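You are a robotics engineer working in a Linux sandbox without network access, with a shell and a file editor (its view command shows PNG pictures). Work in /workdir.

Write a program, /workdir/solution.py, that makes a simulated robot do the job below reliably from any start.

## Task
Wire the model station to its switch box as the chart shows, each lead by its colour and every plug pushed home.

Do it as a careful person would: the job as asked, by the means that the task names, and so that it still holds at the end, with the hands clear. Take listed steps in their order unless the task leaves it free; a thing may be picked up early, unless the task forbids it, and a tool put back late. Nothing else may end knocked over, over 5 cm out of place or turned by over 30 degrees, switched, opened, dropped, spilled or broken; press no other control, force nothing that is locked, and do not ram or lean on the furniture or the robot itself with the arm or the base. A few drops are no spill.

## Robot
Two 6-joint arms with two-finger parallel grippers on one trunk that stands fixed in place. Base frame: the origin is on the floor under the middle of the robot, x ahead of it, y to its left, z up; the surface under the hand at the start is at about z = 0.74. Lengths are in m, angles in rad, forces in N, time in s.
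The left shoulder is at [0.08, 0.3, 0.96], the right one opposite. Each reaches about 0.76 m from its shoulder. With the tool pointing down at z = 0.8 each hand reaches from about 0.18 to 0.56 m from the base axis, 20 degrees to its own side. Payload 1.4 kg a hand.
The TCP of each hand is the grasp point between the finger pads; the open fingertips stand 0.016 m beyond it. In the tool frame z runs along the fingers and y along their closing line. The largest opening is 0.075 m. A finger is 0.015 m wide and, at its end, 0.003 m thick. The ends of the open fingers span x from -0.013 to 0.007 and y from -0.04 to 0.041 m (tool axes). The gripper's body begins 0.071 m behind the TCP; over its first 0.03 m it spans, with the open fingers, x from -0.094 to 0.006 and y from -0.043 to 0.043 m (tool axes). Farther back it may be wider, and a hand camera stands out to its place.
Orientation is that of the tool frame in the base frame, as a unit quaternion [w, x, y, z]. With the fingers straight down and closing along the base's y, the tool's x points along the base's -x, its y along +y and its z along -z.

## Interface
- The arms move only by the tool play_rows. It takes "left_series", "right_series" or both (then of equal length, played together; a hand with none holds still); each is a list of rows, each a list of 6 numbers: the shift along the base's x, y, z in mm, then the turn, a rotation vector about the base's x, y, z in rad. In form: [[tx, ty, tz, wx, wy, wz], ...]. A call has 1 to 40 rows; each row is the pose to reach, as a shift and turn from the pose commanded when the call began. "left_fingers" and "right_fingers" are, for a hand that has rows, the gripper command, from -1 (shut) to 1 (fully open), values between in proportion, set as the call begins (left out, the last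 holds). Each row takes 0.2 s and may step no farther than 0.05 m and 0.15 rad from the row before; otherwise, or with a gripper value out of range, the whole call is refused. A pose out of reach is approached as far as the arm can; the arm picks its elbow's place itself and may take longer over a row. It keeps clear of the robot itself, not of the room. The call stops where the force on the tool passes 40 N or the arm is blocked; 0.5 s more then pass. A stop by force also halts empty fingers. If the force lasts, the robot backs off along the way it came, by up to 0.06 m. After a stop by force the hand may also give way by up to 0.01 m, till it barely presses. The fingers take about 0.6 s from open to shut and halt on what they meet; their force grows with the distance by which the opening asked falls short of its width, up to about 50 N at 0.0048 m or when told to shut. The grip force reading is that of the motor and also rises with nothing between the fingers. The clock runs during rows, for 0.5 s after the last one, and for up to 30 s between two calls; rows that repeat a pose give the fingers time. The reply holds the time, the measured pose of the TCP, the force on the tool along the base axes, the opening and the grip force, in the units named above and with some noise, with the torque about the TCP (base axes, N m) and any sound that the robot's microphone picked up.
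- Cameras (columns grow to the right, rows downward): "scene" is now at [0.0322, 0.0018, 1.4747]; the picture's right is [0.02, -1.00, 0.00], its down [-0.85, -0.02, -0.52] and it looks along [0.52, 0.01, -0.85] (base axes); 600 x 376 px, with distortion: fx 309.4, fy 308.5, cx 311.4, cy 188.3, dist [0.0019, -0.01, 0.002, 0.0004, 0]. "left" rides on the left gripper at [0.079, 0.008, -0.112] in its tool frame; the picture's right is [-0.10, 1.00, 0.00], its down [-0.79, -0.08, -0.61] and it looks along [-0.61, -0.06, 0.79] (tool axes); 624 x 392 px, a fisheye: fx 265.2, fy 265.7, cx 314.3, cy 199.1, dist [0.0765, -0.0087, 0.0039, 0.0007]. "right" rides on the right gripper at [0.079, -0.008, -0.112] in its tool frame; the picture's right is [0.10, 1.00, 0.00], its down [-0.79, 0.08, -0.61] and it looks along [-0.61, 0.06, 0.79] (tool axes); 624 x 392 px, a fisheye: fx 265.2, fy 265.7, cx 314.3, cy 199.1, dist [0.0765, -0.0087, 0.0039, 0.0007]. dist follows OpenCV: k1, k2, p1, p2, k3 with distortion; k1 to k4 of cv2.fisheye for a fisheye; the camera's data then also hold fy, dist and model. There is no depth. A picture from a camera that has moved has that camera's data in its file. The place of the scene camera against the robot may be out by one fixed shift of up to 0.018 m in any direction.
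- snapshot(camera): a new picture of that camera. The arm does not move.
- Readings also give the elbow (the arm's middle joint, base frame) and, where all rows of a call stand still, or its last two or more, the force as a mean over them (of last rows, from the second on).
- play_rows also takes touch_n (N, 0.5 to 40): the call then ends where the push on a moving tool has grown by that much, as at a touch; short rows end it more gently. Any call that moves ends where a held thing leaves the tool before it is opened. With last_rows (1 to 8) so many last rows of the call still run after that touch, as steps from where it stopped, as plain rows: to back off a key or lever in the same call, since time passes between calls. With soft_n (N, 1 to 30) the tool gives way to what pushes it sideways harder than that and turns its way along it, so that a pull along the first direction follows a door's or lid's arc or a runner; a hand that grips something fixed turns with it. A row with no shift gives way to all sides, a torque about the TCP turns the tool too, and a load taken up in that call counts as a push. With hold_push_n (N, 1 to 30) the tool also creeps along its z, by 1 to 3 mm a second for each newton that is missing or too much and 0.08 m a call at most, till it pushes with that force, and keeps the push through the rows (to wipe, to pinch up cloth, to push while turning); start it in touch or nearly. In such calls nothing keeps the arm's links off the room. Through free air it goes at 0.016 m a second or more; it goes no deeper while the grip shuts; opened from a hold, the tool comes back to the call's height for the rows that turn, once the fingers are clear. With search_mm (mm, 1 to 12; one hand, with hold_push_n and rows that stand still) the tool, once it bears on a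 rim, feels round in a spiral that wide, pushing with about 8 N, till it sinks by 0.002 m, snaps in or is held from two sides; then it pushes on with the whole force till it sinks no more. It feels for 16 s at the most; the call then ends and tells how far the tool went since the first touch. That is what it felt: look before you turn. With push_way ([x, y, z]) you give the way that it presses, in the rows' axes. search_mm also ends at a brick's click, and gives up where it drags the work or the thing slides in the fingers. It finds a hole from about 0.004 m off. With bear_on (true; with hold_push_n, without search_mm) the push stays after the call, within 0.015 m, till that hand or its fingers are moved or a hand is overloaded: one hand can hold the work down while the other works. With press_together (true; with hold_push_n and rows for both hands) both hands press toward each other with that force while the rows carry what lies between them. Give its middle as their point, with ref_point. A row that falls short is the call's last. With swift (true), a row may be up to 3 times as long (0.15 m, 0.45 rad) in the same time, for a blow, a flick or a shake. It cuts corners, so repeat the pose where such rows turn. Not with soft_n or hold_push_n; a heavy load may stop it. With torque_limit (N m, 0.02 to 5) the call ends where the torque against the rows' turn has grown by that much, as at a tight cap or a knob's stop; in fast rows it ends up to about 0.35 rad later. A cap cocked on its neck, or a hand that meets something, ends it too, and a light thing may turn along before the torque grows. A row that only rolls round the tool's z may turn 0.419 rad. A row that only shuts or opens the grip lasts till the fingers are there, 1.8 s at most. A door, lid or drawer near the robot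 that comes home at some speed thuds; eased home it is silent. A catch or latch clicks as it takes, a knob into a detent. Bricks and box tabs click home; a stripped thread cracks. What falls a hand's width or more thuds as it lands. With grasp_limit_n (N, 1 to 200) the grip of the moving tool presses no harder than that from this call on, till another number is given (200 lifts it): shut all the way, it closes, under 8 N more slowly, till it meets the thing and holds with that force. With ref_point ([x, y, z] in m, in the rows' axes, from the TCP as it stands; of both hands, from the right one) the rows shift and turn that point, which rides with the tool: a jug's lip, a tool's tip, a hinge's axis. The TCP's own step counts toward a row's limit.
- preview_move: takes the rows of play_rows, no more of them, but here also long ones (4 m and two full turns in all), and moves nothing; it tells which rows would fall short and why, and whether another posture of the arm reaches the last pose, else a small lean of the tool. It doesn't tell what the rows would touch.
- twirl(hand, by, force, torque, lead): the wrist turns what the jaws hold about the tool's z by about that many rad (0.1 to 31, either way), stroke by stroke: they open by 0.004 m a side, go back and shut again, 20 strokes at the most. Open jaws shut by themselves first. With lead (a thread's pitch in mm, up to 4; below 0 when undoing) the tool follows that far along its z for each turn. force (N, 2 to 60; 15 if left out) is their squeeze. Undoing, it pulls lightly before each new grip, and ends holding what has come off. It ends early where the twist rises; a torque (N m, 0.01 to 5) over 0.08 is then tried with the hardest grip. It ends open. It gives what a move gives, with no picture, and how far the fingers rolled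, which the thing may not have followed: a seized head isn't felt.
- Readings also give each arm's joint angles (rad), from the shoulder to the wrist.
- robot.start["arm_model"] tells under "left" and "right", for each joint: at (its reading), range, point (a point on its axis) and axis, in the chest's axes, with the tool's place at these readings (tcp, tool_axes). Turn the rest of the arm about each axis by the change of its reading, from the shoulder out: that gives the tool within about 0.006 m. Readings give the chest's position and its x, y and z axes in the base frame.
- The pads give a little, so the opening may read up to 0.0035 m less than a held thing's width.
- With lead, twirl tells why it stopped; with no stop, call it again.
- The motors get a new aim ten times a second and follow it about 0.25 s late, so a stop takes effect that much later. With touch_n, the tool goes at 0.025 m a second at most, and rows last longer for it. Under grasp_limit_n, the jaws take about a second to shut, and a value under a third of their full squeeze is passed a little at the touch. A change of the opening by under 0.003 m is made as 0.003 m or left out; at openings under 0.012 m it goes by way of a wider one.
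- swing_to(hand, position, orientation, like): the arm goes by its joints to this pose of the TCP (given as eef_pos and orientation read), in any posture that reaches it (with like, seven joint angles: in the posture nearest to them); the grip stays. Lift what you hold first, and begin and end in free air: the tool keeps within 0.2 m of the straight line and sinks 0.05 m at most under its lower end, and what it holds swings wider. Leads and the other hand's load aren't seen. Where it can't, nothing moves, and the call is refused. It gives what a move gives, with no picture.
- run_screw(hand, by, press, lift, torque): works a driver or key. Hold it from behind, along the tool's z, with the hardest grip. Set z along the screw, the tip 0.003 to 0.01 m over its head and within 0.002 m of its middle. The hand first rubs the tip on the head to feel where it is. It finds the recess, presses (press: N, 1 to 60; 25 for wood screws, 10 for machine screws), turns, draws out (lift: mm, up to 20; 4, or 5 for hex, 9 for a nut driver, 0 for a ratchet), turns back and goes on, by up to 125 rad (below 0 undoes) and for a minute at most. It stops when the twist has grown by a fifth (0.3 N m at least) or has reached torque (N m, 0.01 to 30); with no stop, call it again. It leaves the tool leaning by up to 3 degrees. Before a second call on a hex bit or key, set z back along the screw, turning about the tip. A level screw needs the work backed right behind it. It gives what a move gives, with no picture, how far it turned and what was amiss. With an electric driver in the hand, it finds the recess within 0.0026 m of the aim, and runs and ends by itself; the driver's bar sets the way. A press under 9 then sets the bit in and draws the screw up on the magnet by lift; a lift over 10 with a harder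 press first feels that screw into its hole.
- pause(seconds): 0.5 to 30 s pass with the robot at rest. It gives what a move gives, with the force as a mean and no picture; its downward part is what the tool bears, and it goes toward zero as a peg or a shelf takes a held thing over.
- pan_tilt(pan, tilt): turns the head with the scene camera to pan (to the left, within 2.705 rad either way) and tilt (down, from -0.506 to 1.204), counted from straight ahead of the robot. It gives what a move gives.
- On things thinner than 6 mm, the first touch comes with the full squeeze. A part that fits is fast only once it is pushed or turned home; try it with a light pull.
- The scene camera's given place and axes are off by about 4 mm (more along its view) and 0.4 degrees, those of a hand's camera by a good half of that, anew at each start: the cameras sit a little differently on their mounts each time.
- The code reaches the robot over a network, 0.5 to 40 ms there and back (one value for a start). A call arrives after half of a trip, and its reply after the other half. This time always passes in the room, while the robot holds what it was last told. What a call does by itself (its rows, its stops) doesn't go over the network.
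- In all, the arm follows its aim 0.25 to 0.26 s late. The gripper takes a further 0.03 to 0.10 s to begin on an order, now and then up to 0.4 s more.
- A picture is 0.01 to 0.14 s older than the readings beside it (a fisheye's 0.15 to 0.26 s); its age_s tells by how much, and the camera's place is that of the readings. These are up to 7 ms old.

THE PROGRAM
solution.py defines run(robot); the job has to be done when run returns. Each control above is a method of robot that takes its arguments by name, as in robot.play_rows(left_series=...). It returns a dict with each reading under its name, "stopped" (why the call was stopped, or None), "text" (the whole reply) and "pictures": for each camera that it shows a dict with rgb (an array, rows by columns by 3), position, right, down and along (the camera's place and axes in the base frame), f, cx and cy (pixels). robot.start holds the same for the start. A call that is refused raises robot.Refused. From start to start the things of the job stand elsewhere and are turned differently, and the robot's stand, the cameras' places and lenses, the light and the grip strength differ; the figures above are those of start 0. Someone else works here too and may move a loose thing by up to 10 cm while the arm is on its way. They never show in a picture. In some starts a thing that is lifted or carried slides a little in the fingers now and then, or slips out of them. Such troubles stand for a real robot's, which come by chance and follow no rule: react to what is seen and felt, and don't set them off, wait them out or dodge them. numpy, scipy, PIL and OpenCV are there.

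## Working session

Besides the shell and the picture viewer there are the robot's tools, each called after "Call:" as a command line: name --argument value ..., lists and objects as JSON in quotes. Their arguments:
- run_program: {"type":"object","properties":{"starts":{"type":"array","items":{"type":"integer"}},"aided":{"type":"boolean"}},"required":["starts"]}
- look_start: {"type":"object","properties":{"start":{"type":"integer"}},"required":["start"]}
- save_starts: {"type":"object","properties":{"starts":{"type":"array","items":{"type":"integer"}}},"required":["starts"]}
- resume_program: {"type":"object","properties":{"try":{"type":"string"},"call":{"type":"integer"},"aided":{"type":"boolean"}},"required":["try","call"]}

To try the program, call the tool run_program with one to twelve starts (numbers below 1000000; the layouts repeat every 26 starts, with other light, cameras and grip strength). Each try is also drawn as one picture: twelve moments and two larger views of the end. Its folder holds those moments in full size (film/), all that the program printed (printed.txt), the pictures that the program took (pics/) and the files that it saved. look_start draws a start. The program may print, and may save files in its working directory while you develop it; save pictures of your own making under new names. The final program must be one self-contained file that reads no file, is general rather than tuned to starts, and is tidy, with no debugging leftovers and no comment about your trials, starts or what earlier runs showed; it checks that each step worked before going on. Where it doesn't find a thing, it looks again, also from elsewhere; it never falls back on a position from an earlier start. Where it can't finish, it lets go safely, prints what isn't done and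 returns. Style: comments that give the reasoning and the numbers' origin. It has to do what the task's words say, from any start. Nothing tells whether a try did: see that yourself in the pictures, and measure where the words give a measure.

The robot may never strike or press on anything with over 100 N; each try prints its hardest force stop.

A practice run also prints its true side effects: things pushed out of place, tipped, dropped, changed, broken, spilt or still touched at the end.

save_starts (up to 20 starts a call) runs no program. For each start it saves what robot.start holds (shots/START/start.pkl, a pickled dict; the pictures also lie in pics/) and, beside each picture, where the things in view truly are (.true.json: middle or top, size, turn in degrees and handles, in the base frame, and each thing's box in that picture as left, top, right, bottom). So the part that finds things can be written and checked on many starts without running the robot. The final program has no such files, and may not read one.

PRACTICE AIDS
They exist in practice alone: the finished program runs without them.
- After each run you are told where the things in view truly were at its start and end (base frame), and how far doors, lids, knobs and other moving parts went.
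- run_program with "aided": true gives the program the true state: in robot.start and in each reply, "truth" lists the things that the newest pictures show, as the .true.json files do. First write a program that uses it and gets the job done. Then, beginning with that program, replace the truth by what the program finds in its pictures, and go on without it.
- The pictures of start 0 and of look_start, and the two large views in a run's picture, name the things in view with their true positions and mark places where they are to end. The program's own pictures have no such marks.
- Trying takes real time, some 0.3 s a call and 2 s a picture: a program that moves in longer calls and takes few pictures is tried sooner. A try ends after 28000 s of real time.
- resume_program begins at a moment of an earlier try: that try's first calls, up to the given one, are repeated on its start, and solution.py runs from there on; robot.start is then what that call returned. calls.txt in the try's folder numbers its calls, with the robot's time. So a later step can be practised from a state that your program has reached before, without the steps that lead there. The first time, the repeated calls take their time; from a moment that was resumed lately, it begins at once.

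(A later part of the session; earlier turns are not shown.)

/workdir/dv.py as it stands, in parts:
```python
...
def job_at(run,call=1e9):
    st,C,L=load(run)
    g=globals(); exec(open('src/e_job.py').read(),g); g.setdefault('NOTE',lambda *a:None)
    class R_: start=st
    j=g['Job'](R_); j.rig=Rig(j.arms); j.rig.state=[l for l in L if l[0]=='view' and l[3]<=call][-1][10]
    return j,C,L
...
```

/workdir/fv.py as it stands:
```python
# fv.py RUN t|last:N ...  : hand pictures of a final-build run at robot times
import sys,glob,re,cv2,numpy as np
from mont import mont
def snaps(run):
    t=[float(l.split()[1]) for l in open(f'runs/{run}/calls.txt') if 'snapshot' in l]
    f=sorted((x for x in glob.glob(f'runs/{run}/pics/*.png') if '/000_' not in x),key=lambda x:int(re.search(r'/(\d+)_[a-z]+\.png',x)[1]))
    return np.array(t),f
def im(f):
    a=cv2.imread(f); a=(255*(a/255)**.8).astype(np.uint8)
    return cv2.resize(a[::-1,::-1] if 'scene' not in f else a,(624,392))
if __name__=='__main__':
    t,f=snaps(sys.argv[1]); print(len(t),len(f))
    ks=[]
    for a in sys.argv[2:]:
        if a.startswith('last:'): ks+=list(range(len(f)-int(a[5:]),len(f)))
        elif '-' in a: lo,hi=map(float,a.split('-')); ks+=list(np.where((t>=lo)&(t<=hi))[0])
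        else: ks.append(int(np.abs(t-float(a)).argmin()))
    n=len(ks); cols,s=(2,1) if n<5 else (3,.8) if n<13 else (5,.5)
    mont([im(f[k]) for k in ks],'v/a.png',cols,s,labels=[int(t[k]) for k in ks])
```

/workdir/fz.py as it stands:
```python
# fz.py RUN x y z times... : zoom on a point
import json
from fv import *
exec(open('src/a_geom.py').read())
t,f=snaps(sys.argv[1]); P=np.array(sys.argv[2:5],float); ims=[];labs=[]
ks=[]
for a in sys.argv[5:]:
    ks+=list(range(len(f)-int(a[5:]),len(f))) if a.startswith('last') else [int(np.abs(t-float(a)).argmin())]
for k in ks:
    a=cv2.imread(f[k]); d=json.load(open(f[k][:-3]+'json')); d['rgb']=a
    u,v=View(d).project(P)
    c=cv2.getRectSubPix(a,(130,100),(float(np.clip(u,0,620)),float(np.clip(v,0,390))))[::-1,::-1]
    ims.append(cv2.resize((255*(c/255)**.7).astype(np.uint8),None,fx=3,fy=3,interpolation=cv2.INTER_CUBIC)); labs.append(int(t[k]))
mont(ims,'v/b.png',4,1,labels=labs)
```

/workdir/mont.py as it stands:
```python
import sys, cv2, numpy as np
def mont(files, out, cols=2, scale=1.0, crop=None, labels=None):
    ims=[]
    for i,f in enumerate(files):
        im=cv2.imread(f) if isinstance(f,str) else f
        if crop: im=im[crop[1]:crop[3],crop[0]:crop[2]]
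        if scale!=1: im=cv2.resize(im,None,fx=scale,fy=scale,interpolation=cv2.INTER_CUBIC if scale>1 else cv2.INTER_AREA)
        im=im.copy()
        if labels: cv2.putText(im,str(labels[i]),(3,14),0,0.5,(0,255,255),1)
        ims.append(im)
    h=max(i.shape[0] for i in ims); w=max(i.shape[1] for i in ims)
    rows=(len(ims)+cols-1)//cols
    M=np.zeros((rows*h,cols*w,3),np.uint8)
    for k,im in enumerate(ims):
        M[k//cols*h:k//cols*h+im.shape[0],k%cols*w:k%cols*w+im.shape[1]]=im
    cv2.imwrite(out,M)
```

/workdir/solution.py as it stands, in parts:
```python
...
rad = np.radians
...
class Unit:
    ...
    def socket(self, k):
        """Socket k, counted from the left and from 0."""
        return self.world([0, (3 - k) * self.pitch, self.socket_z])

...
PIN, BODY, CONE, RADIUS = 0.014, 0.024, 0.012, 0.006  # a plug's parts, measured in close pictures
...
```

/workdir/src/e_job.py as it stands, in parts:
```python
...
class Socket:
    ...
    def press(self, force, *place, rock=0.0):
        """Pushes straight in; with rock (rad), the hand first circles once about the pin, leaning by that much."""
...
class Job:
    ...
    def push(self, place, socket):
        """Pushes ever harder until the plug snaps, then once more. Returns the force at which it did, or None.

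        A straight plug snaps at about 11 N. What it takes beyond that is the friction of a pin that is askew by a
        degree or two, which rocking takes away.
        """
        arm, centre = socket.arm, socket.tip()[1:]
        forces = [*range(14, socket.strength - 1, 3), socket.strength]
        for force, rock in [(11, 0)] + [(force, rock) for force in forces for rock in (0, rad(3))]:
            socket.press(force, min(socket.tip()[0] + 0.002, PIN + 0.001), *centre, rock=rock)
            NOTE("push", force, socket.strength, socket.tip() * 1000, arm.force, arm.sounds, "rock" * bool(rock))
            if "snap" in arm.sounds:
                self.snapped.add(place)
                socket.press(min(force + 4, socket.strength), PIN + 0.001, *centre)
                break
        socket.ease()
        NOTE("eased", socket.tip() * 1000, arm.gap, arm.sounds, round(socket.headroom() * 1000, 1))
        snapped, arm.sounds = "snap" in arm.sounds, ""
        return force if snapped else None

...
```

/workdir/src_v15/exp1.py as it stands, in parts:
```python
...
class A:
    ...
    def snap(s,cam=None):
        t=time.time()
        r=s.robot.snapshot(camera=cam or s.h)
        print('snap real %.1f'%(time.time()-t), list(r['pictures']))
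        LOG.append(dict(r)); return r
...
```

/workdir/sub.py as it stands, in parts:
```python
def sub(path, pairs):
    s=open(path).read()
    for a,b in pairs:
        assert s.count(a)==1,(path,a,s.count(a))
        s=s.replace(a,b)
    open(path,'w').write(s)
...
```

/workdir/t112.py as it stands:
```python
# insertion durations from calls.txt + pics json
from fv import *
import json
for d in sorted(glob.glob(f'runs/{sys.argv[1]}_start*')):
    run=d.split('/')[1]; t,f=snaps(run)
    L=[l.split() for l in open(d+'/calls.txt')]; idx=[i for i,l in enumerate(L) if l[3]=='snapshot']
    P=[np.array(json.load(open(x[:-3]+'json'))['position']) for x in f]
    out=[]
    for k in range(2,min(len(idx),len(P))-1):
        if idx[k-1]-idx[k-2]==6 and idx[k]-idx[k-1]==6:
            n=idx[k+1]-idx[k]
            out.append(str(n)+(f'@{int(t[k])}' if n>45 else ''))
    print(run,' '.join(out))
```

```bash
cd /workdir && cp final_v15.py solution.py; awk '/grip \(orange 0\)/{f=1} f' runs/050_start201/dev.txt | grep -E "grip|TRUE|push|eased|nose|poke" | cut -c1-190
```

```text
326 grip (orange 0) orange right body 0.008 [0.0 0.0 -10.0] True [0.2587 -0.4250 0.7460] 91 (0 0 0 1 0 0 0 0) hoist
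362 nose [-0.0246 0.0000 0.0088] [-0.0253 0.0002 0.0089] 0 True (([0.3080 -0.3300 0.7460] 90) ([0.2950 -0.0770 0.7580] 91))
375 poke [-0.0000 -0.0000] [0.4 1.0 1.1] [5.4 -0.5 -0.4] [9.4 -0.8 -0.0] 2.047 [-9.0 -0.2 1.0]
377 TRUE press (11) {'rock': 0} ((0.309 -0.33 0.746) (0.305 -0.092 0.758)) [10.9 -1.6 -0.0] [-12.9 -0.7 0.4]
377 push 11 21 [10.9 -1.6 -0.0] [-12.9 -0.7 0.4]  
379 TRUE press (14) {'rock': 0} ((0.308 -0.33 0.746) (0.308 -0.092 0.758)) [14.4 -1.9 0.3] [-13.8 1.2 1.4]
379 push 14 21 [14.4 -1.9 0.3] [-13.8 1.2 1.4] : snap 
381 TRUE press (18) {} ((0.308 -0.33 0.746) (0.308 -0.092 0.758)) [14.8 -2.4 0.3] [-19.2 0.0 2.4]
383 TRUE ease () {} ((0.308 -0.33 0.746) (0.308 -0.092 0.758)) [13.5 0.2 -0.0] [-1.5 0.1 -0.6]
383 eased [13.5 0.2 -0.0] 0.0109 : snap 2.6
385 TRUE press (14) {} ((0.308 -0.33 0.746) (0.308 -0.092 0.758)) [14.6 -1.9 0.3] [-14.3 -1.3 2.5]
387 TRUE press (14) {'rock': np.float64(0.03490658503988659)} ((0.309 -0.33 0.746) (0.309 -0.092 0.758)) [15.2 -1.7 0.8] [-10.4 1.7 3.6]
389 TRUE press (18) {'rock': np.float64(0.05235987755982989)} ((0.309 -0.33 0.746) (0.309 -0.092 0.758)) [15.2 -1.9 1.1] [-14.6 1.8 2.4]
391 TRUE ease () {} ((0.309 -0.33 0.746) (0.309 -0.092 0.758)) [14.2 0.4 0.5] [2.2 2.5 -1.2]
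400 TRUE press (11) {'rock': 0} ((0.309 -0.33 0.746) (0.309 -0.092 0.758)) [14.8 -2.7 0.5] [-11.4 0.5 0.4]
400 push 11 20 [14.8 -2.7 0.5] [-11.4 0.5 0.4]  
402 TRUE press (14) {'rock': 0} ((0.309 -0.33 0.746) (0.309 -0.092 0.758)) [15.0 -2.9 0.3] [-12.4 1.0 0.9]
402 push 14 20 [15.0 -2.9 0.3] [-12.4 1.0 0.9]  
404 TRUE press (14) {'rock': np.float64(0.05235987755982989)} ((0.309 -0.33 0.746) (0.309 -0.092 0.758)) [15.3 -2.5 -0.3] [-11.0 1.5 0.5]
404 push 14 20 [15.3 -2.5 -0.3] [-11.0 1.5 0.5]  rock
406 TRUE press (17) {'rock': 0} ((0.309 -0.33 0.746) (0.309 -0.092 0.758)) [15.4 -2.6 0.0] [-14.8 1.1 0.1]
406 push 17 20 [15.4 -2.6 0.0] [-14.8 1.1 0.1]  
408 TRUE press (17) {'rock': np.float64(0.05235987755982989)} ((0.309 -0.33 0.746) (0.309 -0.092 0.758)) [15.6 -2.5 0.2] [-13.2 2.1 -0.6]
408 push 17 20 [15.6 -2.5 0.2] [-13.2 2.1 -0.6]  rock
410 TRUE press (20) {'rock': 0} ((0.309 -0.33 0.746) (0.309 -0.092 0.758)) [15.6 -3.0 0.4] [-17.2 0.6 0.5]
410 push 20 20 [15.6 -3.0 0.4] [-17.2 0.6 0.5]  
412 TRUE press (20) {'rock': np.float64(0.05235987755982989)} ((0.309 -0.33 0.746) (0.309 -0.092 0.758)) [16.0 -3.1 0.3] [-15.5 2.8 -0.1]
412 push 20 20 [16.0 -3.1 0.3] [-15.5 2.8 -0.1]  rock
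414 TRUE ease () {} ((0.309 -0.33 0.746) (0.309 -0.092 0.758)) [14.8 -0.2 -0.9] [-1.5 -1.2 -0.2]
414 eased [14.8 -0.2 -0.9] 0.0112  6.6
```

```bash
cd /workdir && python - <<'EOF'
from sub import sub
sub('src/e_job.py',[("socket.press(min(force + 4, socket.strength), PIN + 0.001, *centre)","socket.press(min(force + 4, socket.strength), PIN + 0.001, *centre, rock=rad(2))"),
("        degree or two, which rocking takes away.\n","        degree or two. Rocking takes it away, also over the last millimetre after the snap.\n")])
EOF
python final.py | tail -3; awk 'length>120' solution.py; diff final_v15.py solution.py; cp solution.py final_v16.py; rm -rf src_v16; cp -r src src_v16
```

```text
2094 solution.py
1967:        print(f"{describe(place)}: {setback}" if place else setback)
2090:        print("Not done: " + "; ".join(missing) if missing else "All plugs are home.")
1832c1832
<         degree or two, which rocking takes away.
---
>         degree or two. Rocking takes it away, also over the last millimetre after the snap.
1840c1840
<                 socket.press(min(force + 4, socket.strength), PIN + 0.001, *centre)
---
>                 socket.press(min(force + 4, socket.strength), PIN + 0.001, *centre, rock=rad(2))
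```

Call:
run_program --starts '[249,251,253,254,255,256,257,258,259,260,261,262]'

```text
start 249: the program ran to its end; ended at 2393 s after 1605 calls; force stops 0; side effects: none; picture: runs/051_start249/film.png
truly, at the start (base frame, m): red lead middle [0.265, 0.202, 0.743]; red plug middle [0.239, 0.113, 0.746], turned 170.0 degrees; red plug middle [0.279, 0.111, 0.746], turned 2.0 degrees; yellow lead middle [0.277, 0.267, 0.744]; yellow plug middle [0.314, 0.183, 0.746], turned 37.0 degrees; yellow plug middle [0.347, 0.207, 0.746], turned 37.0 degrees; green lead middle [0.393, 0.275, 0.743]; green plug middle [0.404, 0.184, 0.746], turned -168.0 degrees; green plug middle [0.442, 0.197, 0.746], turned -167.0 degrees; blue lead middle [0.466, 0.356, 0.743]; blue plug middle [0.503, 0.272, 0.746], turned 40.0 degrees; blue plug middle [0.535, 0.295, 0.746], turned 65.0 degrees; orange lead middle [0.229, -0.328, 0.743]; orange plug middle [0.251, -0.239, 0.746], turned -21.0 degrees; orange plug middle [0.287, -0.257, 0.746], turned -17.0 degrees; black lead middle [0.348, -0.454, 0.743]
truly, at the end (base frame, m): red lead middle [0.347, 0.108, 0.77]; red plug middle [0.359, 0.076, 0.758], turned -103.0 degrees; red plug middle [0.464, 0.074, 0.798], turned -98.0 degrees; yellow lead middle [0.351, 0.105, 0.775]; yellow plug middle [0.464, 0.136, 0.798], turned 95.0 degrees; yellow plug middle [0.359, 0.034, 0.758], turned 91.0 degrees; green lead middle [0.376, -0.027, 0.777]; green plug middle [0.359, -0.008, 0.758], turned -94.0 degrees; green plug middle [0.464, -0.112, 0.798], turned 91.0 degrees; blue lead middle [0.342, 0.011, 0.765]; blue plug middle [0.359, -0.05, 0.758], turned 96.0 degrees; blue plug middle [0.464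, 0.012, 0.798], turned 88.0 degrees; orange lead middle [0.347, -0.179, 0.763]; orange plug middle [0.464, -0.236, 0.798], turned -97.0 degrees; orange plug middle [0.359, -0.092, 0.758], turned -88.0 degrees; black lead middle [0.364, -0.127, 0.775]
black plug in switch box socket 6: no free plug in sight
black plug in switch box socket 6: no free plug in sight
black plug in switch box socket 6: no free plug in sight
black plug in switch box socket 6: no free plug in sight
black plug in switch box socket 6: no free plug in sight
black plug in switch box socket 6: no free plug in sight
black plug in switch box socket 6: no free plug in sight
black plug in switch box socket 6: no free plug in sight
black plug in switch box socket 6: no free plug in sight
black plug in switch box socket 6: no free plug in sight
black plug in switch box socket 6: no free plug in sight
black plug in switch box socket 6: no free plug in sight
black plug in switch box socket 6: no free plug in sight
black plug in switch box socket 6: the pin does not find the hole
black plug in switch box socket 6: a finger has landed on something
All plugs are home.

start 251: the program ran to its end; ended at 1795 s after 1302 calls; force stops 0; side effects: none; picture: runs/051_start251/film.png
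truly, at the start (base frame, m): red lead middle [0.322, 0.331, 0.743]; red plug middle [0.315, 0.239, 0.746], turned -179.0 degrees; red plug middle [0.355, 0.245, 0.746], turned 12.0 degrees; yellow lead middle [0.337, 0.21, 0.745]; yellow plug middle [0.282, 0.133, 0.746], turned -14.0 degrees; yellow plug middle [0.32, 0.123, 0.746], turned -14.0 degrees; green lead middle [0.423, 0.286, 0.743]; green plug middle [0.399, 0.197, 0.746], turned 171.0 degrees; green plug middle [0.439, 0.196, 0.746], turned 171.0 degrees; blue lead middle [0.619, 0.366, 0.743]; blue plug middle [0.63, 0.274, 0.746], turned 23.0 degrees; blue plug middle [0.668, 0.287, 0.746], turned 47.0 degrees; orange lead middle [0.35, -0.421, 0.744]; orange plug middle [0.286, -0.354, 0.746], turned 33.0 degrees; orange plug middle [0.321, -0.334, 0.746], turned 31.0 degrees; black lead middle [0.4, -0.395, 0.743]
truly, at the end (base frame, m): red lead middle [0.459, 0.11, 0.789]; red plug middle [0.409, 0.076, 0.758], turned 91.0 degrees; red plug middle [0.514, 0.074, 0.798], turned -90.0 degrees; yellow lead middle [0.392, 0.113, 0.769]; yellow plug middle [0.409, 0.034, 0.758], turned 91.0 degrees; yellow plug middle [0.514, 0.136, 0.798], turned -90.0 degrees; green lead middle [0.419, -0.03, 0.783]; green plug middle [0.409, -0.008, 0.758], turned 92.0 degrees; green plug middle [0.514, -0.112, 0.798], turned 90.0 degrees; blue lead middle [0.39, 0.009, 0.767]; blue plug middle [0.409, -0.05, 0.758], turned 90.0 degrees; blue plug middle [0.514, 0.012, 0.798], turned -95.0 degrees; orange lead middle [0.395, -0.185, 0.766]; orange plug middle [0.409, -0.092, 0.758], turned -89.0 degrees; orange plug middle [0.514, -0.236, 0.798], turned 79.0 degrees; black lead middle [0.412, -0.123,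 0.77]
yellow plug in station socket SIGNAL: the cord is caught
yellow plug in station socket SIGNAL: the cord is caught
yellow plug in station socket SIGNAL: the cord is caught
yellow plug in station socket SIGNAL: the cord is caught
yellow plug in station socket SIGNAL: the cord is caught
yellow plug in station socket SIGNAL: the cord is caught
yellow plug in station socket SIGNAL: out of reach
yellow plug in station socket SIGNAL: out of reach
All plugs are home.

start 253: the program ran to its end; ended at 1754 s after 1252 calls; force stops 0; side effects: none; picture: runs/051_start253/film.png
truly, at the start (base frame, m): red lead middle [0.243, 0.25, 0.743]; red plug middle [0.195, 0.171, 0.746], turned 155.0 degrees; red plug middle [0.233, 0.158, 0.746], turned -13.0 degrees; yellow lead middle [0.36, 0.377, 0.743]; yellow plug middle [0.306, 0.302, 0.746], turned -10.0 degrees; yellow plug middle [0.343, 0.286, 0.746], turned 166.0 degrees; green lead middle [0.335, 0.287, 0.743]; green plug middle [0.286, 0.21, 0.746], turned 148.0 degrees; green plug middle [0.323, 0.196, 0.746], turned 103.0 degrees; blue lead middle [0.448, 0.36, 0.743]; blue plug middle [0.441, 0.268, 0.746], turned 12.0 degrees; blue plug middle [0.48, 0.273, 0.746], turned 36.0 degrees; orange lead middle [0.26, -0.505, 0.743]; orange plug middle [0.236, -0.416, 0.746], turned 10.0 degrees; orange plug middle [0.276, -0.414, 0.746], turned 10.0 degrees; black lead middle [0.362, -0.427, 0.743]
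truly, at the end (base frame, m): red lead middle [0.303, 0.112, 0.763]; red plug middle [0.309, 0.076, 0.758], turned -93.0 degrees; red plug middle [0.414, 0.074, 0.798], turned 97.0 degrees; yellow lead middle [0.29, 0.109, 0.762]; yellow plug middle [0.309, 0.034, 0.758], turned 91.0 degrees; yellow plug middle [0.414, 0.136, 0.798], turned -94.0 degrees; green lead middle [0.321, -0.031, 0.774]; green plug middle [0.309, -0.008, 0.758], turned 88.0 degrees; green plug middle [0.414, -0.112, 0.798], turned 57.0 degrees; blue lead middle [0.289, 0.006, 0.775]; blue plug middle [0.414, 0.012, 0.798], turned 91.0 degrees; blue plug middle [0.309, -0.05, 0.758], turned -92.0 degrees; orange lead middle [0.3, -0.167, 0.778]; orange plug middle [0.414, -0.236, 0.798], turned 90.0 degrees; orange plug middle [0.309, -0.092, 0.758], turned -88.0 degrees; black lead middle [0.317, -0.128, 0.772]
black plug in station socket STATION: the pin does not find the hole
black plug in station socket STATION: the plug has slid in the fingers
All plugs are home.

start 254: the program ran to its end; ended at 1357 s after 991 calls; force stops 0; side effects: none; picture: runs/051_start254/film.png
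truly, at the start (base frame, m): red lead middle [0.371, 0.228, 0.743]; red plug middle [0.335, 0.156, 0.746], turned 137.0 degrees; red plug middle [0.368, 0.134, 0.746], turned 22.0 degrees; yellow lead middle [0.41, 0.372, 0.743]; yellow plug middle [0.393, 0.277, 0.746], turned 6.0 degrees; yellow plug middle [0.432, 0.286, 0.746], turned 179.0 degrees; green lead middle [0.464, 0.374, 0.745]; green plug middle [0.476, 0.285, 0.746], turned -163.0 degrees; green plug middle [0.514, 0.295, 0.746], turned -161.0 degrees; blue lead middle [0.682, 0.359, 0.743]; blue plug middle [0.643, 0.275, 0.746], turned -9.0 degrees; blue plug middle [0.681, 0.266, 0.746], turned 15.0 degrees; orange lead middle [0.291, -0.411, 0.743]; orange plug middle [0.292, -0.319, 0.746], turned -5.0 degrees; orange plug middle [0.331, -0.328, 0.746], turned -4.0 degrees; black lead middle [0.36, -0.306, 0.743]
truly, at the end (base frame, m): red lead middle [0.392, 0.099, 0.764]; red plug middle [0.409, 0.076, 0.758], turned 91.0 degrees; red plug middle [0.514, 0.074, 0.798], turned -93.0 degrees; yellow lead middle [0.401, 0.125, 0.773]; yellow plug middle [0.409, 0.034, 0.758], turned 91.0 degrees; yellow plug middle [0.514, 0.136, 0.798], turned 93.0 degrees; green lead middle [0.424, -0.036, 0.777]; green plug middle [0.514, -0.112, 0.798], turned 91.0 degrees; green plug middle [0.409, -0.008, 0.758], turned -91.0 degrees; blue lead middle [0.392, 0.011, 0.765]; blue plug middle [0.409, -0.05, 0.758], turned -90.0 degrees; blue plug middle [0.514, 0.012, 0.798], turned 98.0 degrees; orange lead middle [0.395, -0.185, 0.765]; orange plug middle [0.409, -0.092, 0.758], turned -87.0 degrees; orange plug middle [0.514, -0.236, 0.798], turned 73.0 degrees; black lead middle [0.413, -0.124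, 0.771]
blue plug in switch box socket 4: the plug has slid in the fingers
All plugs are home.

start 255: the program ran to its end; ended at 1330 s after 984 calls; force stops 1, the hardest at 40 N; side effects: none; picture: runs/051_start255/film.png
truly, at the start (base frame, m): red lead middle [0.43, 0.482, 0.743]; red plug middle [0.369, 0.412, 0.746], turned 148.0 degrees; red plug middle [0.404, 0.393, 0.746], turned 152.0 degrees; yellow lead middle [0.489, 0.489, 0.743]; yellow plug middle [0.461, 0.402, 0.746], turned -15.0 degrees; yellow plug middle [0.5, 0.396, 0.746], turned 17.0 degrees; green lead middle [0.456, 0.396, 0.743]; green plug middle [0.42, 0.311, 0.746], turned 11.0 degrees; green plug middle [0.459, 0.304, 0.746], turned 158.0 degrees; blue lead middle [0.624, 0.515, 0.743]; blue plug middle [0.65, 0.426, 0.746], turned 33.0 degrees; blue plug middle [0.685, 0.446, 0.746], turned 57.0 degrees; orange lead middle [0.419, -0.193, 0.743]; orange plug middle [0.399, -0.104, 0.746], turned 10.0 degrees; orange plug middle [0.439, -0.103, 0.746], turned 5.0 degrees; black lead middle [0.49, -0.259, 0.743]
truly, at the end (base frame, m): red lead middle [0.449, 0.258, 0.763]; red plug middle [0.459, 0.226, 0.758], turned -91.0 degrees; red plug middle [0.564, 0.224, 0.798], turned 95.0 degrees; yellow lead middle [0.488, 0.202, 0.792]; yellow plug middle [0.459, 0.183, 0.758], turned 86.0 degrees; yellow plug middle [0.564, 0.286, 0.798], turned 108.0 degrees; green lead middle [0.467, 0.123, 0.773]; green plug middle [0.564, 0.039, 0.798], turned -91.0 degrees; green plug middle [0.459, 0.142, 0.758], turned 91.0 degrees; blue lead middle [0.44, 0.158, 0.766]; blue plug middle [0.459, 0.1, 0.758], turned 90.0 degrees; blue plug middle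 [0.564, 0.162, 0.798], turned -98.0 degrees; orange lead middle [0.445, -0.034, 0.766]; orange plug middle [0.459, 0.058, 0.758], turned -87.0 degrees; orange plug middle [0.564, -0.086, 0.798], turned 92.0 degrees; black lead middle [0.464, 0.026, 0.77]
All plugs are home.

start 256: the program ran to its end; ended at 1096 s after 826 calls; force stops 0; side effects: none; picture: runs/051_start256/film.png
truly, at the start (base frame, m): red lead middle [0.367, 0.448, 0.743]; red plug middle [0.32, 0.368, 0.746], turned 157.0 degrees; red plug middle [0.358, 0.356, 0.746], turned 123.0 degrees; yellow lead middle [0.399, 0.366, 0.743]; yellow plug middle [0.394, 0.272, 0.746], turned 20.0 degrees; yellow plug middle [0.432, 0.284, 0.746], turned -177.0 degrees; green lead middle [0.534, 0.41, 0.743]; green plug middle [0.479, 0.336, 0.746], turned 149.0 degrees; green plug middle [0.516, 0.32, 0.746], turned 150.0 degrees; blue lead middle [0.656, 0.381, 0.743]; blue plug middle [0.662, 0.288, 0.746], turned 20.0 degrees; blue plug middle [0.7, 0.299, 0.746], turned 44.0 degrees; orange lead middle [0.293, -0.337, 0.743]; orange plug middle [0.333, -0.255, 0.746], turned -31.0 degrees; orange plug middle [0.365, -0.279, 0.746], turned -31.0 degrees; black lead middle [0.43, -0.329, 0.743]
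truly, at the end (base frame, m): red lead middle [0.403, 0.162, 0.765]; red plug middle [0.409, 0.126, 0.758], turned -91.0 degrees; red plug middle [0.514, 0.124, 0.798], turned 95.0 degrees; yellow lead middle [0.396, 0.165, 0.761]; yellow plug middle [0.409, 0.084, 0.758], turned 93.0 degrees; yellow plug middle [0.514, 0.186, 0.798], turned 93.0 degrees; green lead middle [0.426, 0.023, 0.777]; green plug middle [0.409, 0.042, 0.758], turned -92.0 degrees; green plug middle [0.514, -0.062, 0.798], turned 91.0 degrees; blue lead middle [0.391, 0.059, 0.764]; blue plug middle [0.409, 0.0, 0.758], turned 90.0 degrees; blue plug middle [0.514, 0.062, 0.798], turned 92.0 degrees; orange lead middle [0.395, -0.135, 0.765]; orange plug middle [0.409, -0.042, 0.758], turned -87.0 degrees; orange plug middle [0.514, -0.186, 0.798], turned 61.0 degrees; black lead middle [0.417, -0.076, 0.772]
All plugs are home.

start 257: the program ran to its end; ended at 1366 s after 969 calls; force stops 0; side effects: none; picture: runs/051_start257/film.png
truly, at the start (base frame, m): red lead middle [0.337, 0.284, 0.743]; red plug middle [0.303, 0.198, 0.746], turned 165.0 degrees; red plug middle [0.343, 0.192, 0.746], turned -3.0 degrees; yellow lead middle [0.462, 0.314, 0.743]; yellow plug middle [0.433, 0.226, 0.746], turned -2.0 degrees; yellow plug middle [0.473, 0.222, 0.746], turned 158.0 degrees; green lead middle [0.51, 0.386, 0.743]; green plug middle [0.492, 0.296, 0.746], turned 174.0 degrees; green plug middle [0.532, 0.297, 0.746], turned 174.0 degrees; blue lead middle [0.66, 0.429, 0.743]; blue plug middle [0.63, 0.342, 0.746], turned -3.0 degrees; blue plug middle [0.669, 0.337, 0.746], turned 22.0 degrees; orange lead middle [0.372, -0.322, 0.743];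 orange plug middle [0.343, -0.235, 0.746], turned 14.0 degrees; orange plug middle [0.383, -0.23, 0.746], turned 14.0 degrees; black lead middle [0.523, -0.46, 0.743]
truly, at the end (base frame, m): red lead middle [0.395, 0.154, 0.769]; red plug middle [0.409, 0.126, 0.758], turned 91.0 degrees; red plug middle [0.514, 0.124, 0.798], turned 93.0 degrees; yellow lead middle [0.389, 0.157, 0.769]; yellow plug middle [0.409, 0.084, 0.758], turned 94.0 degrees; yellow plug middle [0.514, 0.186, 0.798], turned -101.0 degrees; green lead middle [0.426, 0.024, 0.777]; green plug middle [0.409, 0.042, 0.758], turned 92.0 degrees; green plug middle [0.514, -0.062, 0.798], turned -80.0 degrees; blue lead middle [0.391, 0.059, 0.764]; blue plug middle [0.409, 0.0, 0.758], turned 90.0 degrees; blue plug middle [0.514, 0.062, 0.798], turned -95.0 degrees; orange lead middle [0.395, -0.135, 0.766]; orange plug middle [0.409, -0.042, 0.758], turned -89.0 degrees; orange plug middle [0.514, -0.186, 0.798], turned 87.0 degrees; black lead middle [0.416, -0.076, 0.771]
purple plug in switch box socket 7: the fingers do not hold the plug by its body (0.0 m)
purple plug in switch box socket 7: the plug is not where it was
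All plugs are home.

start 258: the program ran to its end; ended at 1193 s after 887 calls; force stops 1, the hardest at 40 N; side effects: none; picture: runs/051_start258/film.png
truly, at the start (base frame, m): red lead middle [0.362, 0.264, 0.743]; red plug middle [0.329, 0.178, 0.746], turned 166.0 degrees; red plug middle [0.369, 0.172, 0.746], turned -2.0 degrees; yellow lead middle [0.412, 0.421, 0.743]; yellow plug middle [0.395, 0.33, 0.746], turned 6.0 degrees; yellow plug middle [0.435, 0.332, 0.746], turned 164.0 degrees; green lead middle [0.496, 0.347, 0.743]; green plug middle [0.48, 0.256, 0.746], turned 176.0 degrees; green plug middle [0.52, 0.258, 0.746], turned 176.0 degrees; blue lead middle [0.687, 0.375, 0.743]; blue plug middle [0.643, 0.294, 0.746], turned -12.0 degrees; blue plug middle [0.682, 0.283, 0.746], turned 12.0 degrees; orange lead middle [0.337, -0.292, 0.743]; orange plug middle [0.337, -0.2, 0.746], turned -4.0 degrees; orange plug middle [0.376, -0.208, 0.746], turned -4.0 degrees; black lead middle [0.505, -0.322, 0.743]
truly, at the end (base frame, m): red lead middle [0.396, 0.156, 0.771]; red plug middle [0.409, 0.126, 0.758], turned 91.0 degrees; red plug middle [0.514, 0.124, 0.798], turned 97.0 degrees; yellow lead middle [0.388, 0.155, 0.77]; yellow plug middle [0.409, 0.084, 0.758], turned 92.0 degrees; yellow plug middle [0.514, 0.186, 0.798], turned 97.0 degrees; green lead middle [0.427, 0.024, 0.778]; green plug middle [0.409, 0.042, 0.758], turned 92.0 degrees; green plug middle [0.514, -0.062, 0.798], turned -85.0 degrees; blue lead middle [0.391, 0.058, 0.764]; blue plug middle [0.409, 0.0, 0.758], turned 90.0 degrees; blue plug middle [0.514, 0.062, 0.798], turned -87.0 degrees; orange lead middle [0.395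, -0.135, 0.765]; orange plug middle [0.409, -0.042, 0.758], turned -84.0 degrees; orange plug middle [0.514, -0.186, 0.798], turned 70.0 degrees; black lead middle [0.417, -0.076, 0.771]
All plugs are home.

start 259: the program ran to its end; ended at 1219 s after 903 calls; force stops 1, the hardest at 40 N; side effects: none; picture: runs/051_start259/film.png
truly, at the start (base frame, m): red lead middle [0.296, 0.239, 0.743]; red plug middle [0.288, 0.15, 0.746], turned 177.0 degrees; red plug middle [0.328, 0.15, 0.746], turned 79.0 degrees; yellow lead middle [0.336, 0.312, 0.743]; yellow plug middle [0.289, 0.232, 0.746], turned -17.0 degrees; yellow plug middle [0.327, 0.22, 0.746], turned 9.0 degrees; green lead middle [0.431, 0.307, 0.743]; green plug middle [0.436, 0.215, 0.746], turned -171.0 degrees; green plug middle [0.474, 0.226, 0.746], turned -171.0 degrees; blue lead middle [0.65, 0.269, 0.743]; blue plug middle [0.625, 0.181, 0.746], turned 1.0 degrees; blue plug middle [0.665, 0.178, 0.746], turned 25.0 degrees; orange lead middle [0.323, -0.306, 0.744]; orange plug middle [0.292, -0.233, 0.746], turned 32.0 degrees; orange plug middle [0.327, -0.212, 0.746], turned 35.0 degrees; black lead middle [0.32, -0.425, 0.743]
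truly, at the end (base frame, m): red lead middle [0.353, 0.107, 0.764]; red plug middle [0.359, 0.076, 0.758], turned 91.0 degrees; red plug middle [0.464, 0.074, 0.798], turned 92.0 degrees; yellow lead middle [0.342, 0.112, 0.764]; yellow plug middle [0.359, 0.034, 0.758], turned 92.0 degrees; yellow plug middle [0.464, 0.136, 0.798], turned 113.0 degrees; green lead middle [0.374, -0.028, 0.777]; green plug middle [0.359, -0.008, 0.758], turned 93.0 degrees; green plug middle [0.464, -0.112, 0.798], turned 88.0 degrees; blue lead middle [0.342, 0.01, 0.77]; blue plug middle [0.359, -0.05, 0.758], turned 90.0 degrees; blue plug middle [0.464, 0.012, 0.798], turned 90.0 degrees; orange lead middle [0.345, -0.181, 0.769]; orange plug middle [0.464, -0.236, 0.798], turned -94.0 degrees; orange plug middle [0.359, -0.092, 0.758], turned -88.0 degrees; black lead middle [0.359, -0.122, 0.77]
All plugs are home.

start 260: the program ran to its end; ended at 1235 s after 915 calls; force stops 0; side effects: none; picture: runs/051_start260/film.png
truly, at the start (base frame, m): red lead middle [0.363, 0.259, 0.746]; red plug middle [0.353, 0.167, 0.746], turned 11.0 degrees; red plug middle [0.392, 0.174, 0.746], turned 11.0 degrees; yellow lead middle [0.341, 0.337, 0.743]; yellow plug middle [0.376, 0.252, 0.746], turned 36.0 degrees; yellow plug middle [0.408, 0.274, 0.746], turned -153.0 degrees; green lead middle [0.514, 0.352, 0.743]; green plug middle [0.474, 0.268, 0.746], turned 160.0 degrees; green plug middle [0.513, 0.26, 0.746], turned 161.0 degrees; blue lead middle [0.614, 0.391, 0.743]; blue plug middle [0.585, 0.304, 0.746], turned -2.0 degrees; blue plug middle [0.625, 0.3, 0.746], turned 23.0 degrees; orange lead middle [0.29, -0.355, 0.743];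 orange plug middle [0.29, -0.263, 0.746], turned 146.0 degrees; orange plug middle [0.329, -0.272, 0.746], turned -8.0 degrees; black lead middle [0.309, -0.266, 0.745]
truly, at the end (base frame, m): red lead middle [0.4, 0.159, 0.764]; red plug middle [0.409, 0.126, 0.758], turned 90.0 degrees; red plug middle [0.514, 0.124, 0.798], turned 91.0 degrees; yellow lead middle [0.389, 0.159, 0.772]; yellow plug middle [0.409, 0.084, 0.758], turned 93.0 degrees; yellow plug middle [0.514, 0.186, 0.798], turned 99.0 degrees; green lead middle [0.426, 0.022, 0.777]; green plug middle [0.409, 0.042, 0.758], turned 95.0 degrees; green plug middle [0.514, -0.062, 0.798], turned 82.0 degrees; blue lead middle [0.39, 0.057, 0.765]; blue plug middle [0.409, 0.0, 0.758], turned 90.0 degrees; blue plug middle [0.514, 0.062, 0.798], turned -93.0 degrees; orange lead middle [0.395, -0.135, 0.766]; orange plug middle [0.409, -0.042, 0.758], turned 18.0 degrees; orange plug middle [0.514, -0.186, 0.798], turned 85.0 degrees; black lead middle [0.412, -0.075, 0.77]
blue plug in switch box socket 4: the plug has slid in the fingers
All plugs are home.

start 261: the program ran to its end; ended at 1233 s after 920 calls; force stops 0; side effects: none; picture: runs/051_start261/film.png
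truly, at the start (base frame, m): red lead middle [0.259, 0.331, 0.742]; red plug middle [0.289, 0.244, 0.746], turned -149.0 degrees; red plug middle [0.323, 0.265, 0.746], turned -149.0 degrees; yellow lead middle [0.411, 0.31, 0.743]; yellow plug middle [0.411, 0.218, 0.746], turned 17.0 degrees; yellow plug middle [0.45, 0.226, 0.746], turned 174.0 degrees; green lead middle [0.474, 0.424, 0.743]; green plug middle [0.481, 0.333, 0.746], turned -170.0 degrees; green plug middle [0.519, 0.344, 0.746], turned -170.0 degrees; blue lead middle [0.637, 0.368, 0.743]; blue plug middle [0.572, 0.302, 0.746], turned -28.0 degrees; blue plug middle [0.606, 0.281, 0.746], turned -4.0 degrees; orange lead middle [0.329, -0.447, 0.743]; orange plug middle [0.346, -0.357, 0.746], turned -15.0 degrees; orange plug middle [0.383, -0.373, 0.746], turned -14.0 degrees; black lead middle [0.351, -0.337, 0.743]
truly, at the end (base frame, m): red lead middle [0.404, 0.162, 0.764]; red plug middle [0.409, 0.126, 0.758], turned -92.0 degrees; red plug middle [0.514, 0.124, 0.798], turned -160.0 degrees; yellow lead middle [0.393, 0.162, 0.761]; yellow plug middle [0.409, 0.084, 0.758], turned 92.0 degrees; yellow plug middle [0.514, 0.186, 0.798], turned 95.0 degrees; green lead middle [0.425, 0.022, 0.777]; green plug middle [0.409, 0.042, 0.758], turned 96.0 degrees; green plug middle [0.514, -0.062, 0.798], turned 79.0 degrees; blue lead middle [0.39, 0.059, 0.765]; blue plug middle [0.409, 0.0, 0.758], turned 91.0 degrees; blue plug middle [0.514, 0.062, 0.798], turned -91.0 degrees; orange lead middle [0.394, -0.134, 0.773]; orange plug middle [0.409, -0.042, 0.758], turned 92.0 degrees; orange plug middle [0.514, -0.186, 0.798], turned -84.0 degrees; black lead middle [0.411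, -0.073, 0.769]
All plugs are home.

start 262: the program ran to its end; ended at 1968 s after 1279 calls; force stops 1, the hardest at 40 N; side effects: none; picture: runs/051_start262/film.png
truly, at the start (base frame, m): red lead middle [0.337, 0.412, 0.743]; red plug middle [0.302, 0.327, 0.746], turned 164.0 degrees; red plug middle [0.342, 0.32, 0.746], turned -4.0 degrees; yellow lead middle [0.438, 0.495, 0.743]; yellow plug middle [0.39, 0.417, 0.746], turned -14.0 degrees; yellow plug middle [0.427, 0.404, 0.746], turned 149.0 degrees; green lead middle [0.458, 0.414, 0.743]; green plug middle [0.421, 0.328, 0.746], turned 171.0 degrees; green plug middle [0.46, 0.325, 0.746], turned 171.0 degrees; blue lead middle [0.615, 0.492, 0.743]; blue plug middle [0.605, 0.4, 0.746], turned 10.0 degrees; blue plug middle [0.644, 0.404, 0.746], turned 34.0 degrees; orange lead middle [0.408, -0.193, 0.743]; orange plug middle [0.366, -0.111, 0.746], turned 22.0 degrees; orange plug middle [0.405, -0.101, 0.746], turned 24.0 degrees; black lead middle [0.473, -0.207, 0.743]
truly, at the end (base frame, m): red lead middle [0.404, 0.262, 0.765]; red plug middle [0.409, 0.226, 0.758], turned -97.0 degrees; red plug middle [0.514, 0.224, 0.798], turned 93.0 degrees; yellow lead middle [0.393, 0.262, 0.762]; yellow plug middle [0.409, 0.184, 0.758], turned 93.0 degrees; yellow plug middle [0.514, 0.286, 0.798], turned -92.0 degrees; green lead middle [0.422, 0.123, 0.775]; green plug middle [0.409, 0.142, 0.758], turned 95.0 degrees; green plug middle [0.514, 0.038, 0.798], turned -87.0 degrees; blue lead middle [0.391, 0.158, 0.764]; blue plug middle [0.409, 0.1, 0.758], turned 91.0 degrees; blue plug middle [0.514, 0.162, 0.798], turned -96.0 degrees; orange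 lead middle [0.396, -0.035, 0.765]; orange plug middle [0.409, 0.058, 0.758], turned 86.0 degrees; orange plug middle [0.514, -0.086, 0.798], turned 92.0 degrees; black lead middle [0.417, 0.023, 0.774]
purple plug in station socket POINTS: the arm was stopped
Not done: purple plug in station socket POINTS
```

```bash
cd /workdir; cmp solution.py final_v16.py && echo "solution = v16"; python t112.py 051; grep -n swing runs/051_start262/calls.txt; python fv.py 051_start262 last:4
```

```text
solution = v16
051_start249 15 16 16 17 15 16 15 14 15 14 14 17 153@1984 15 14
051_start251 16 16 76@307 15 15 16 36 15 16 66@1041 25 82@1265 16 70@1532
051_start253 27 14 14 154@469 14 33 15 14 16 29 24 31 16 14 31
051_start254 16 15 16 14 14 16 16 14 15 14 14 14 16 17
051_start255 15 14 14 15 14 16 14 36 15 16 15 14 16 16
051_start256 14 15 16 14 15 15 14 14 15 15 15 15 15 16
051_start257 41 26 14 15 16 17 14 16 15 14 15 16 15 16
051_start258 16 16 15 15 16 15 15 17 16 15 14 14 16 15
051_start259 16 14 15 14 14 16 15 15 14 16 25 15 16 15
051_start260 15 15 16 26 14 15 15 16 15 14 15 14 14 16
051_start261 16 16 16 14 15 16 16 14 15 14 15 15 46@1072 15
051_start262 15 19 15 15 16 16 15 16 14 14 15 16 16 15
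243:243 344.3 s swing_to
181 181
```

View /workdir/v/a.png

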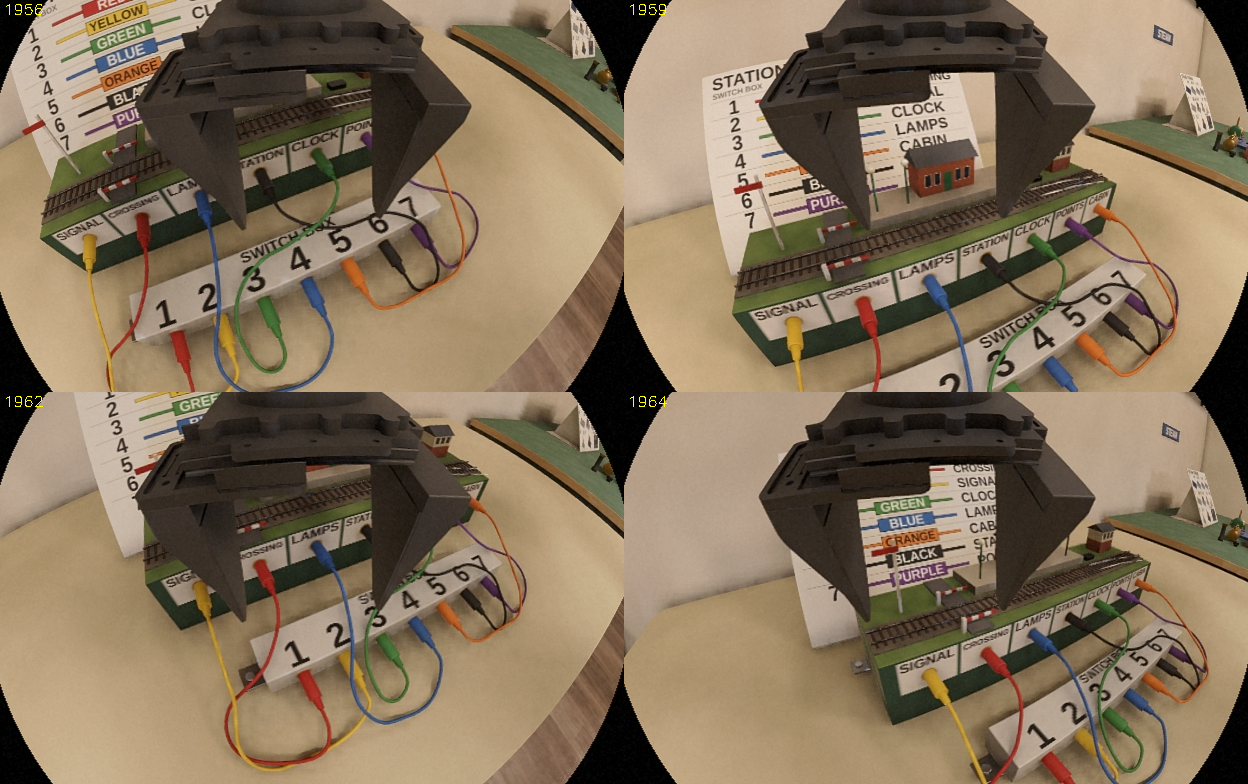

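Call:
save_starts --starts '[249,251,253,254,255,256,257,258,259,260,261,262]'

```text
shots/249: start.pkl, pics/000_scene.true.json, pics/000_right.true.json, pics/000_left.true.json
shots/251: start.pkl, pics/000_scene.true.json, pics/000_right.true.json, pics/000_left.true.json
shots/253: start.pkl, pics/000_scene.true.json, pics/000_right.true.json, pics/000_left.true.json
shots/254: start.pkl, pics/000_scene.true.json, pics/000_right.true.json, pics/000_left.true.json
shots/255: start.pkl, pics/000_scene.true.json, pics/000_right.true.json, pics/000_left.true.json
shots/256: start.pkl, pics/000_scene.true.json, pics/000_right.true.json, pics/000_left.true.json
shots/257: start.pkl, pics/000_scene.true.json, pics/000_right.true.json, pics/000_left.true.json
shots/258: start.pkl, pics/000_scene.true.json, pics/000_right.true.json, pics/000_left.true.json
shots/259: start.pkl, pics/000_scene.true.json, pics/000_right.true.json, pics/000_left.true.json
shots/260: start.pkl, pics/000_scene.true.json, pics/000_right.true.json, pics/000_left.true.json
shots/261: start.pkl, pics/000_scene.true.json, pics/000_right.true.json, pics/000_left.true.json
shots/262: start.pkl, pics/000_scene.true.json, pics/000_right.true.json, pics/000_left.true.json
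```

```bash
cd /workdir && python t151.py 051; python fz.py 051_start262 0.52 -0.024 0.798 215 225 280 350 last:8; awk '$2>180 && $2<350' runs/051_start262/calls.txt | awk '{printf "%s:%s%s ", $1,$2,($4=="play_rows"?"":"["$4"]")}'
```

```text
114:180.4 115:181.3 116:182.2 117:183.1 118:184.7 119:186.6 120:188.1 121:189.7 122:190.6 123:191.3 124:192.4 125:192.5[snapshot] 126:193.5 127:194.4 128:195.3 129:196.2 130:198.1 131:199.7 132:203.0 133:203.1[snapshot] 134:208.8 135:208.8[snapshot] 136:210.7 137:210.7[snapshot] 138:211.7 139:212.7 140:213.6 141:214.5 142:215.4 143:216.3 144:217.7 145:219.6 146:221.1 147:221.9 148:222.9 149:223.8 150:224.7 151:225.7 152:226.8 153:227.7 154:228.7 155:229.6 156:230.6 157:231.5 158:232.4 159:233.3 160:234.1 161:234.8 162:235.9 163:235.9[snapshot] 164:237.0 165:237.9 166:238.8 167:239.8 168:241.9 169:241.9[snapshot] 170:244.2 171:245.3 172:246.2 173:247.1 174:248.2 175:248.3[snapshot] 176:249.3 177:250.2 178:251.2 179:252.1 180:253.0 181:254.9 182:256.6 183:258.4 184:260.1 185:265.4 186:268.4 187:270.3 188:271.6 189:274.2 190:274.2[snapshot] 191:279.2 192:279.2[snapshot] 193:281.1 194:281.1[snapshot] 195:282.1 196:283.1 197:284.0 198:284.9 199:285.8 200:286.8 201:288.3 202:290.2 203:291.9 204:292.7 205:293.4 206:294.3 207:295.4 208:296.3 209:297.2 210:298.2 211:299.1 212:299.9 213:301.0 214:301.0[snapshot] 215:302.1 216:303.0 217:303.9 218:304.9 219:306.8 220:306.8[snapshot] 221:308.9 222:310.0 223:310.9 224:311.9 225:313.0 226:313.0[snapshot] 227:314.1 228:315.0 229:316.0 230:316.9 231:317.8 232:319.9 233:321.7 234:323.4 235:325.1 236:329.7 237:331.4 238:335.1 239:336.1 240:338.0 241:339.5 242:343.5 243:344.3[swing_to] 244:348.1 245:348.1[snapshot] 
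```

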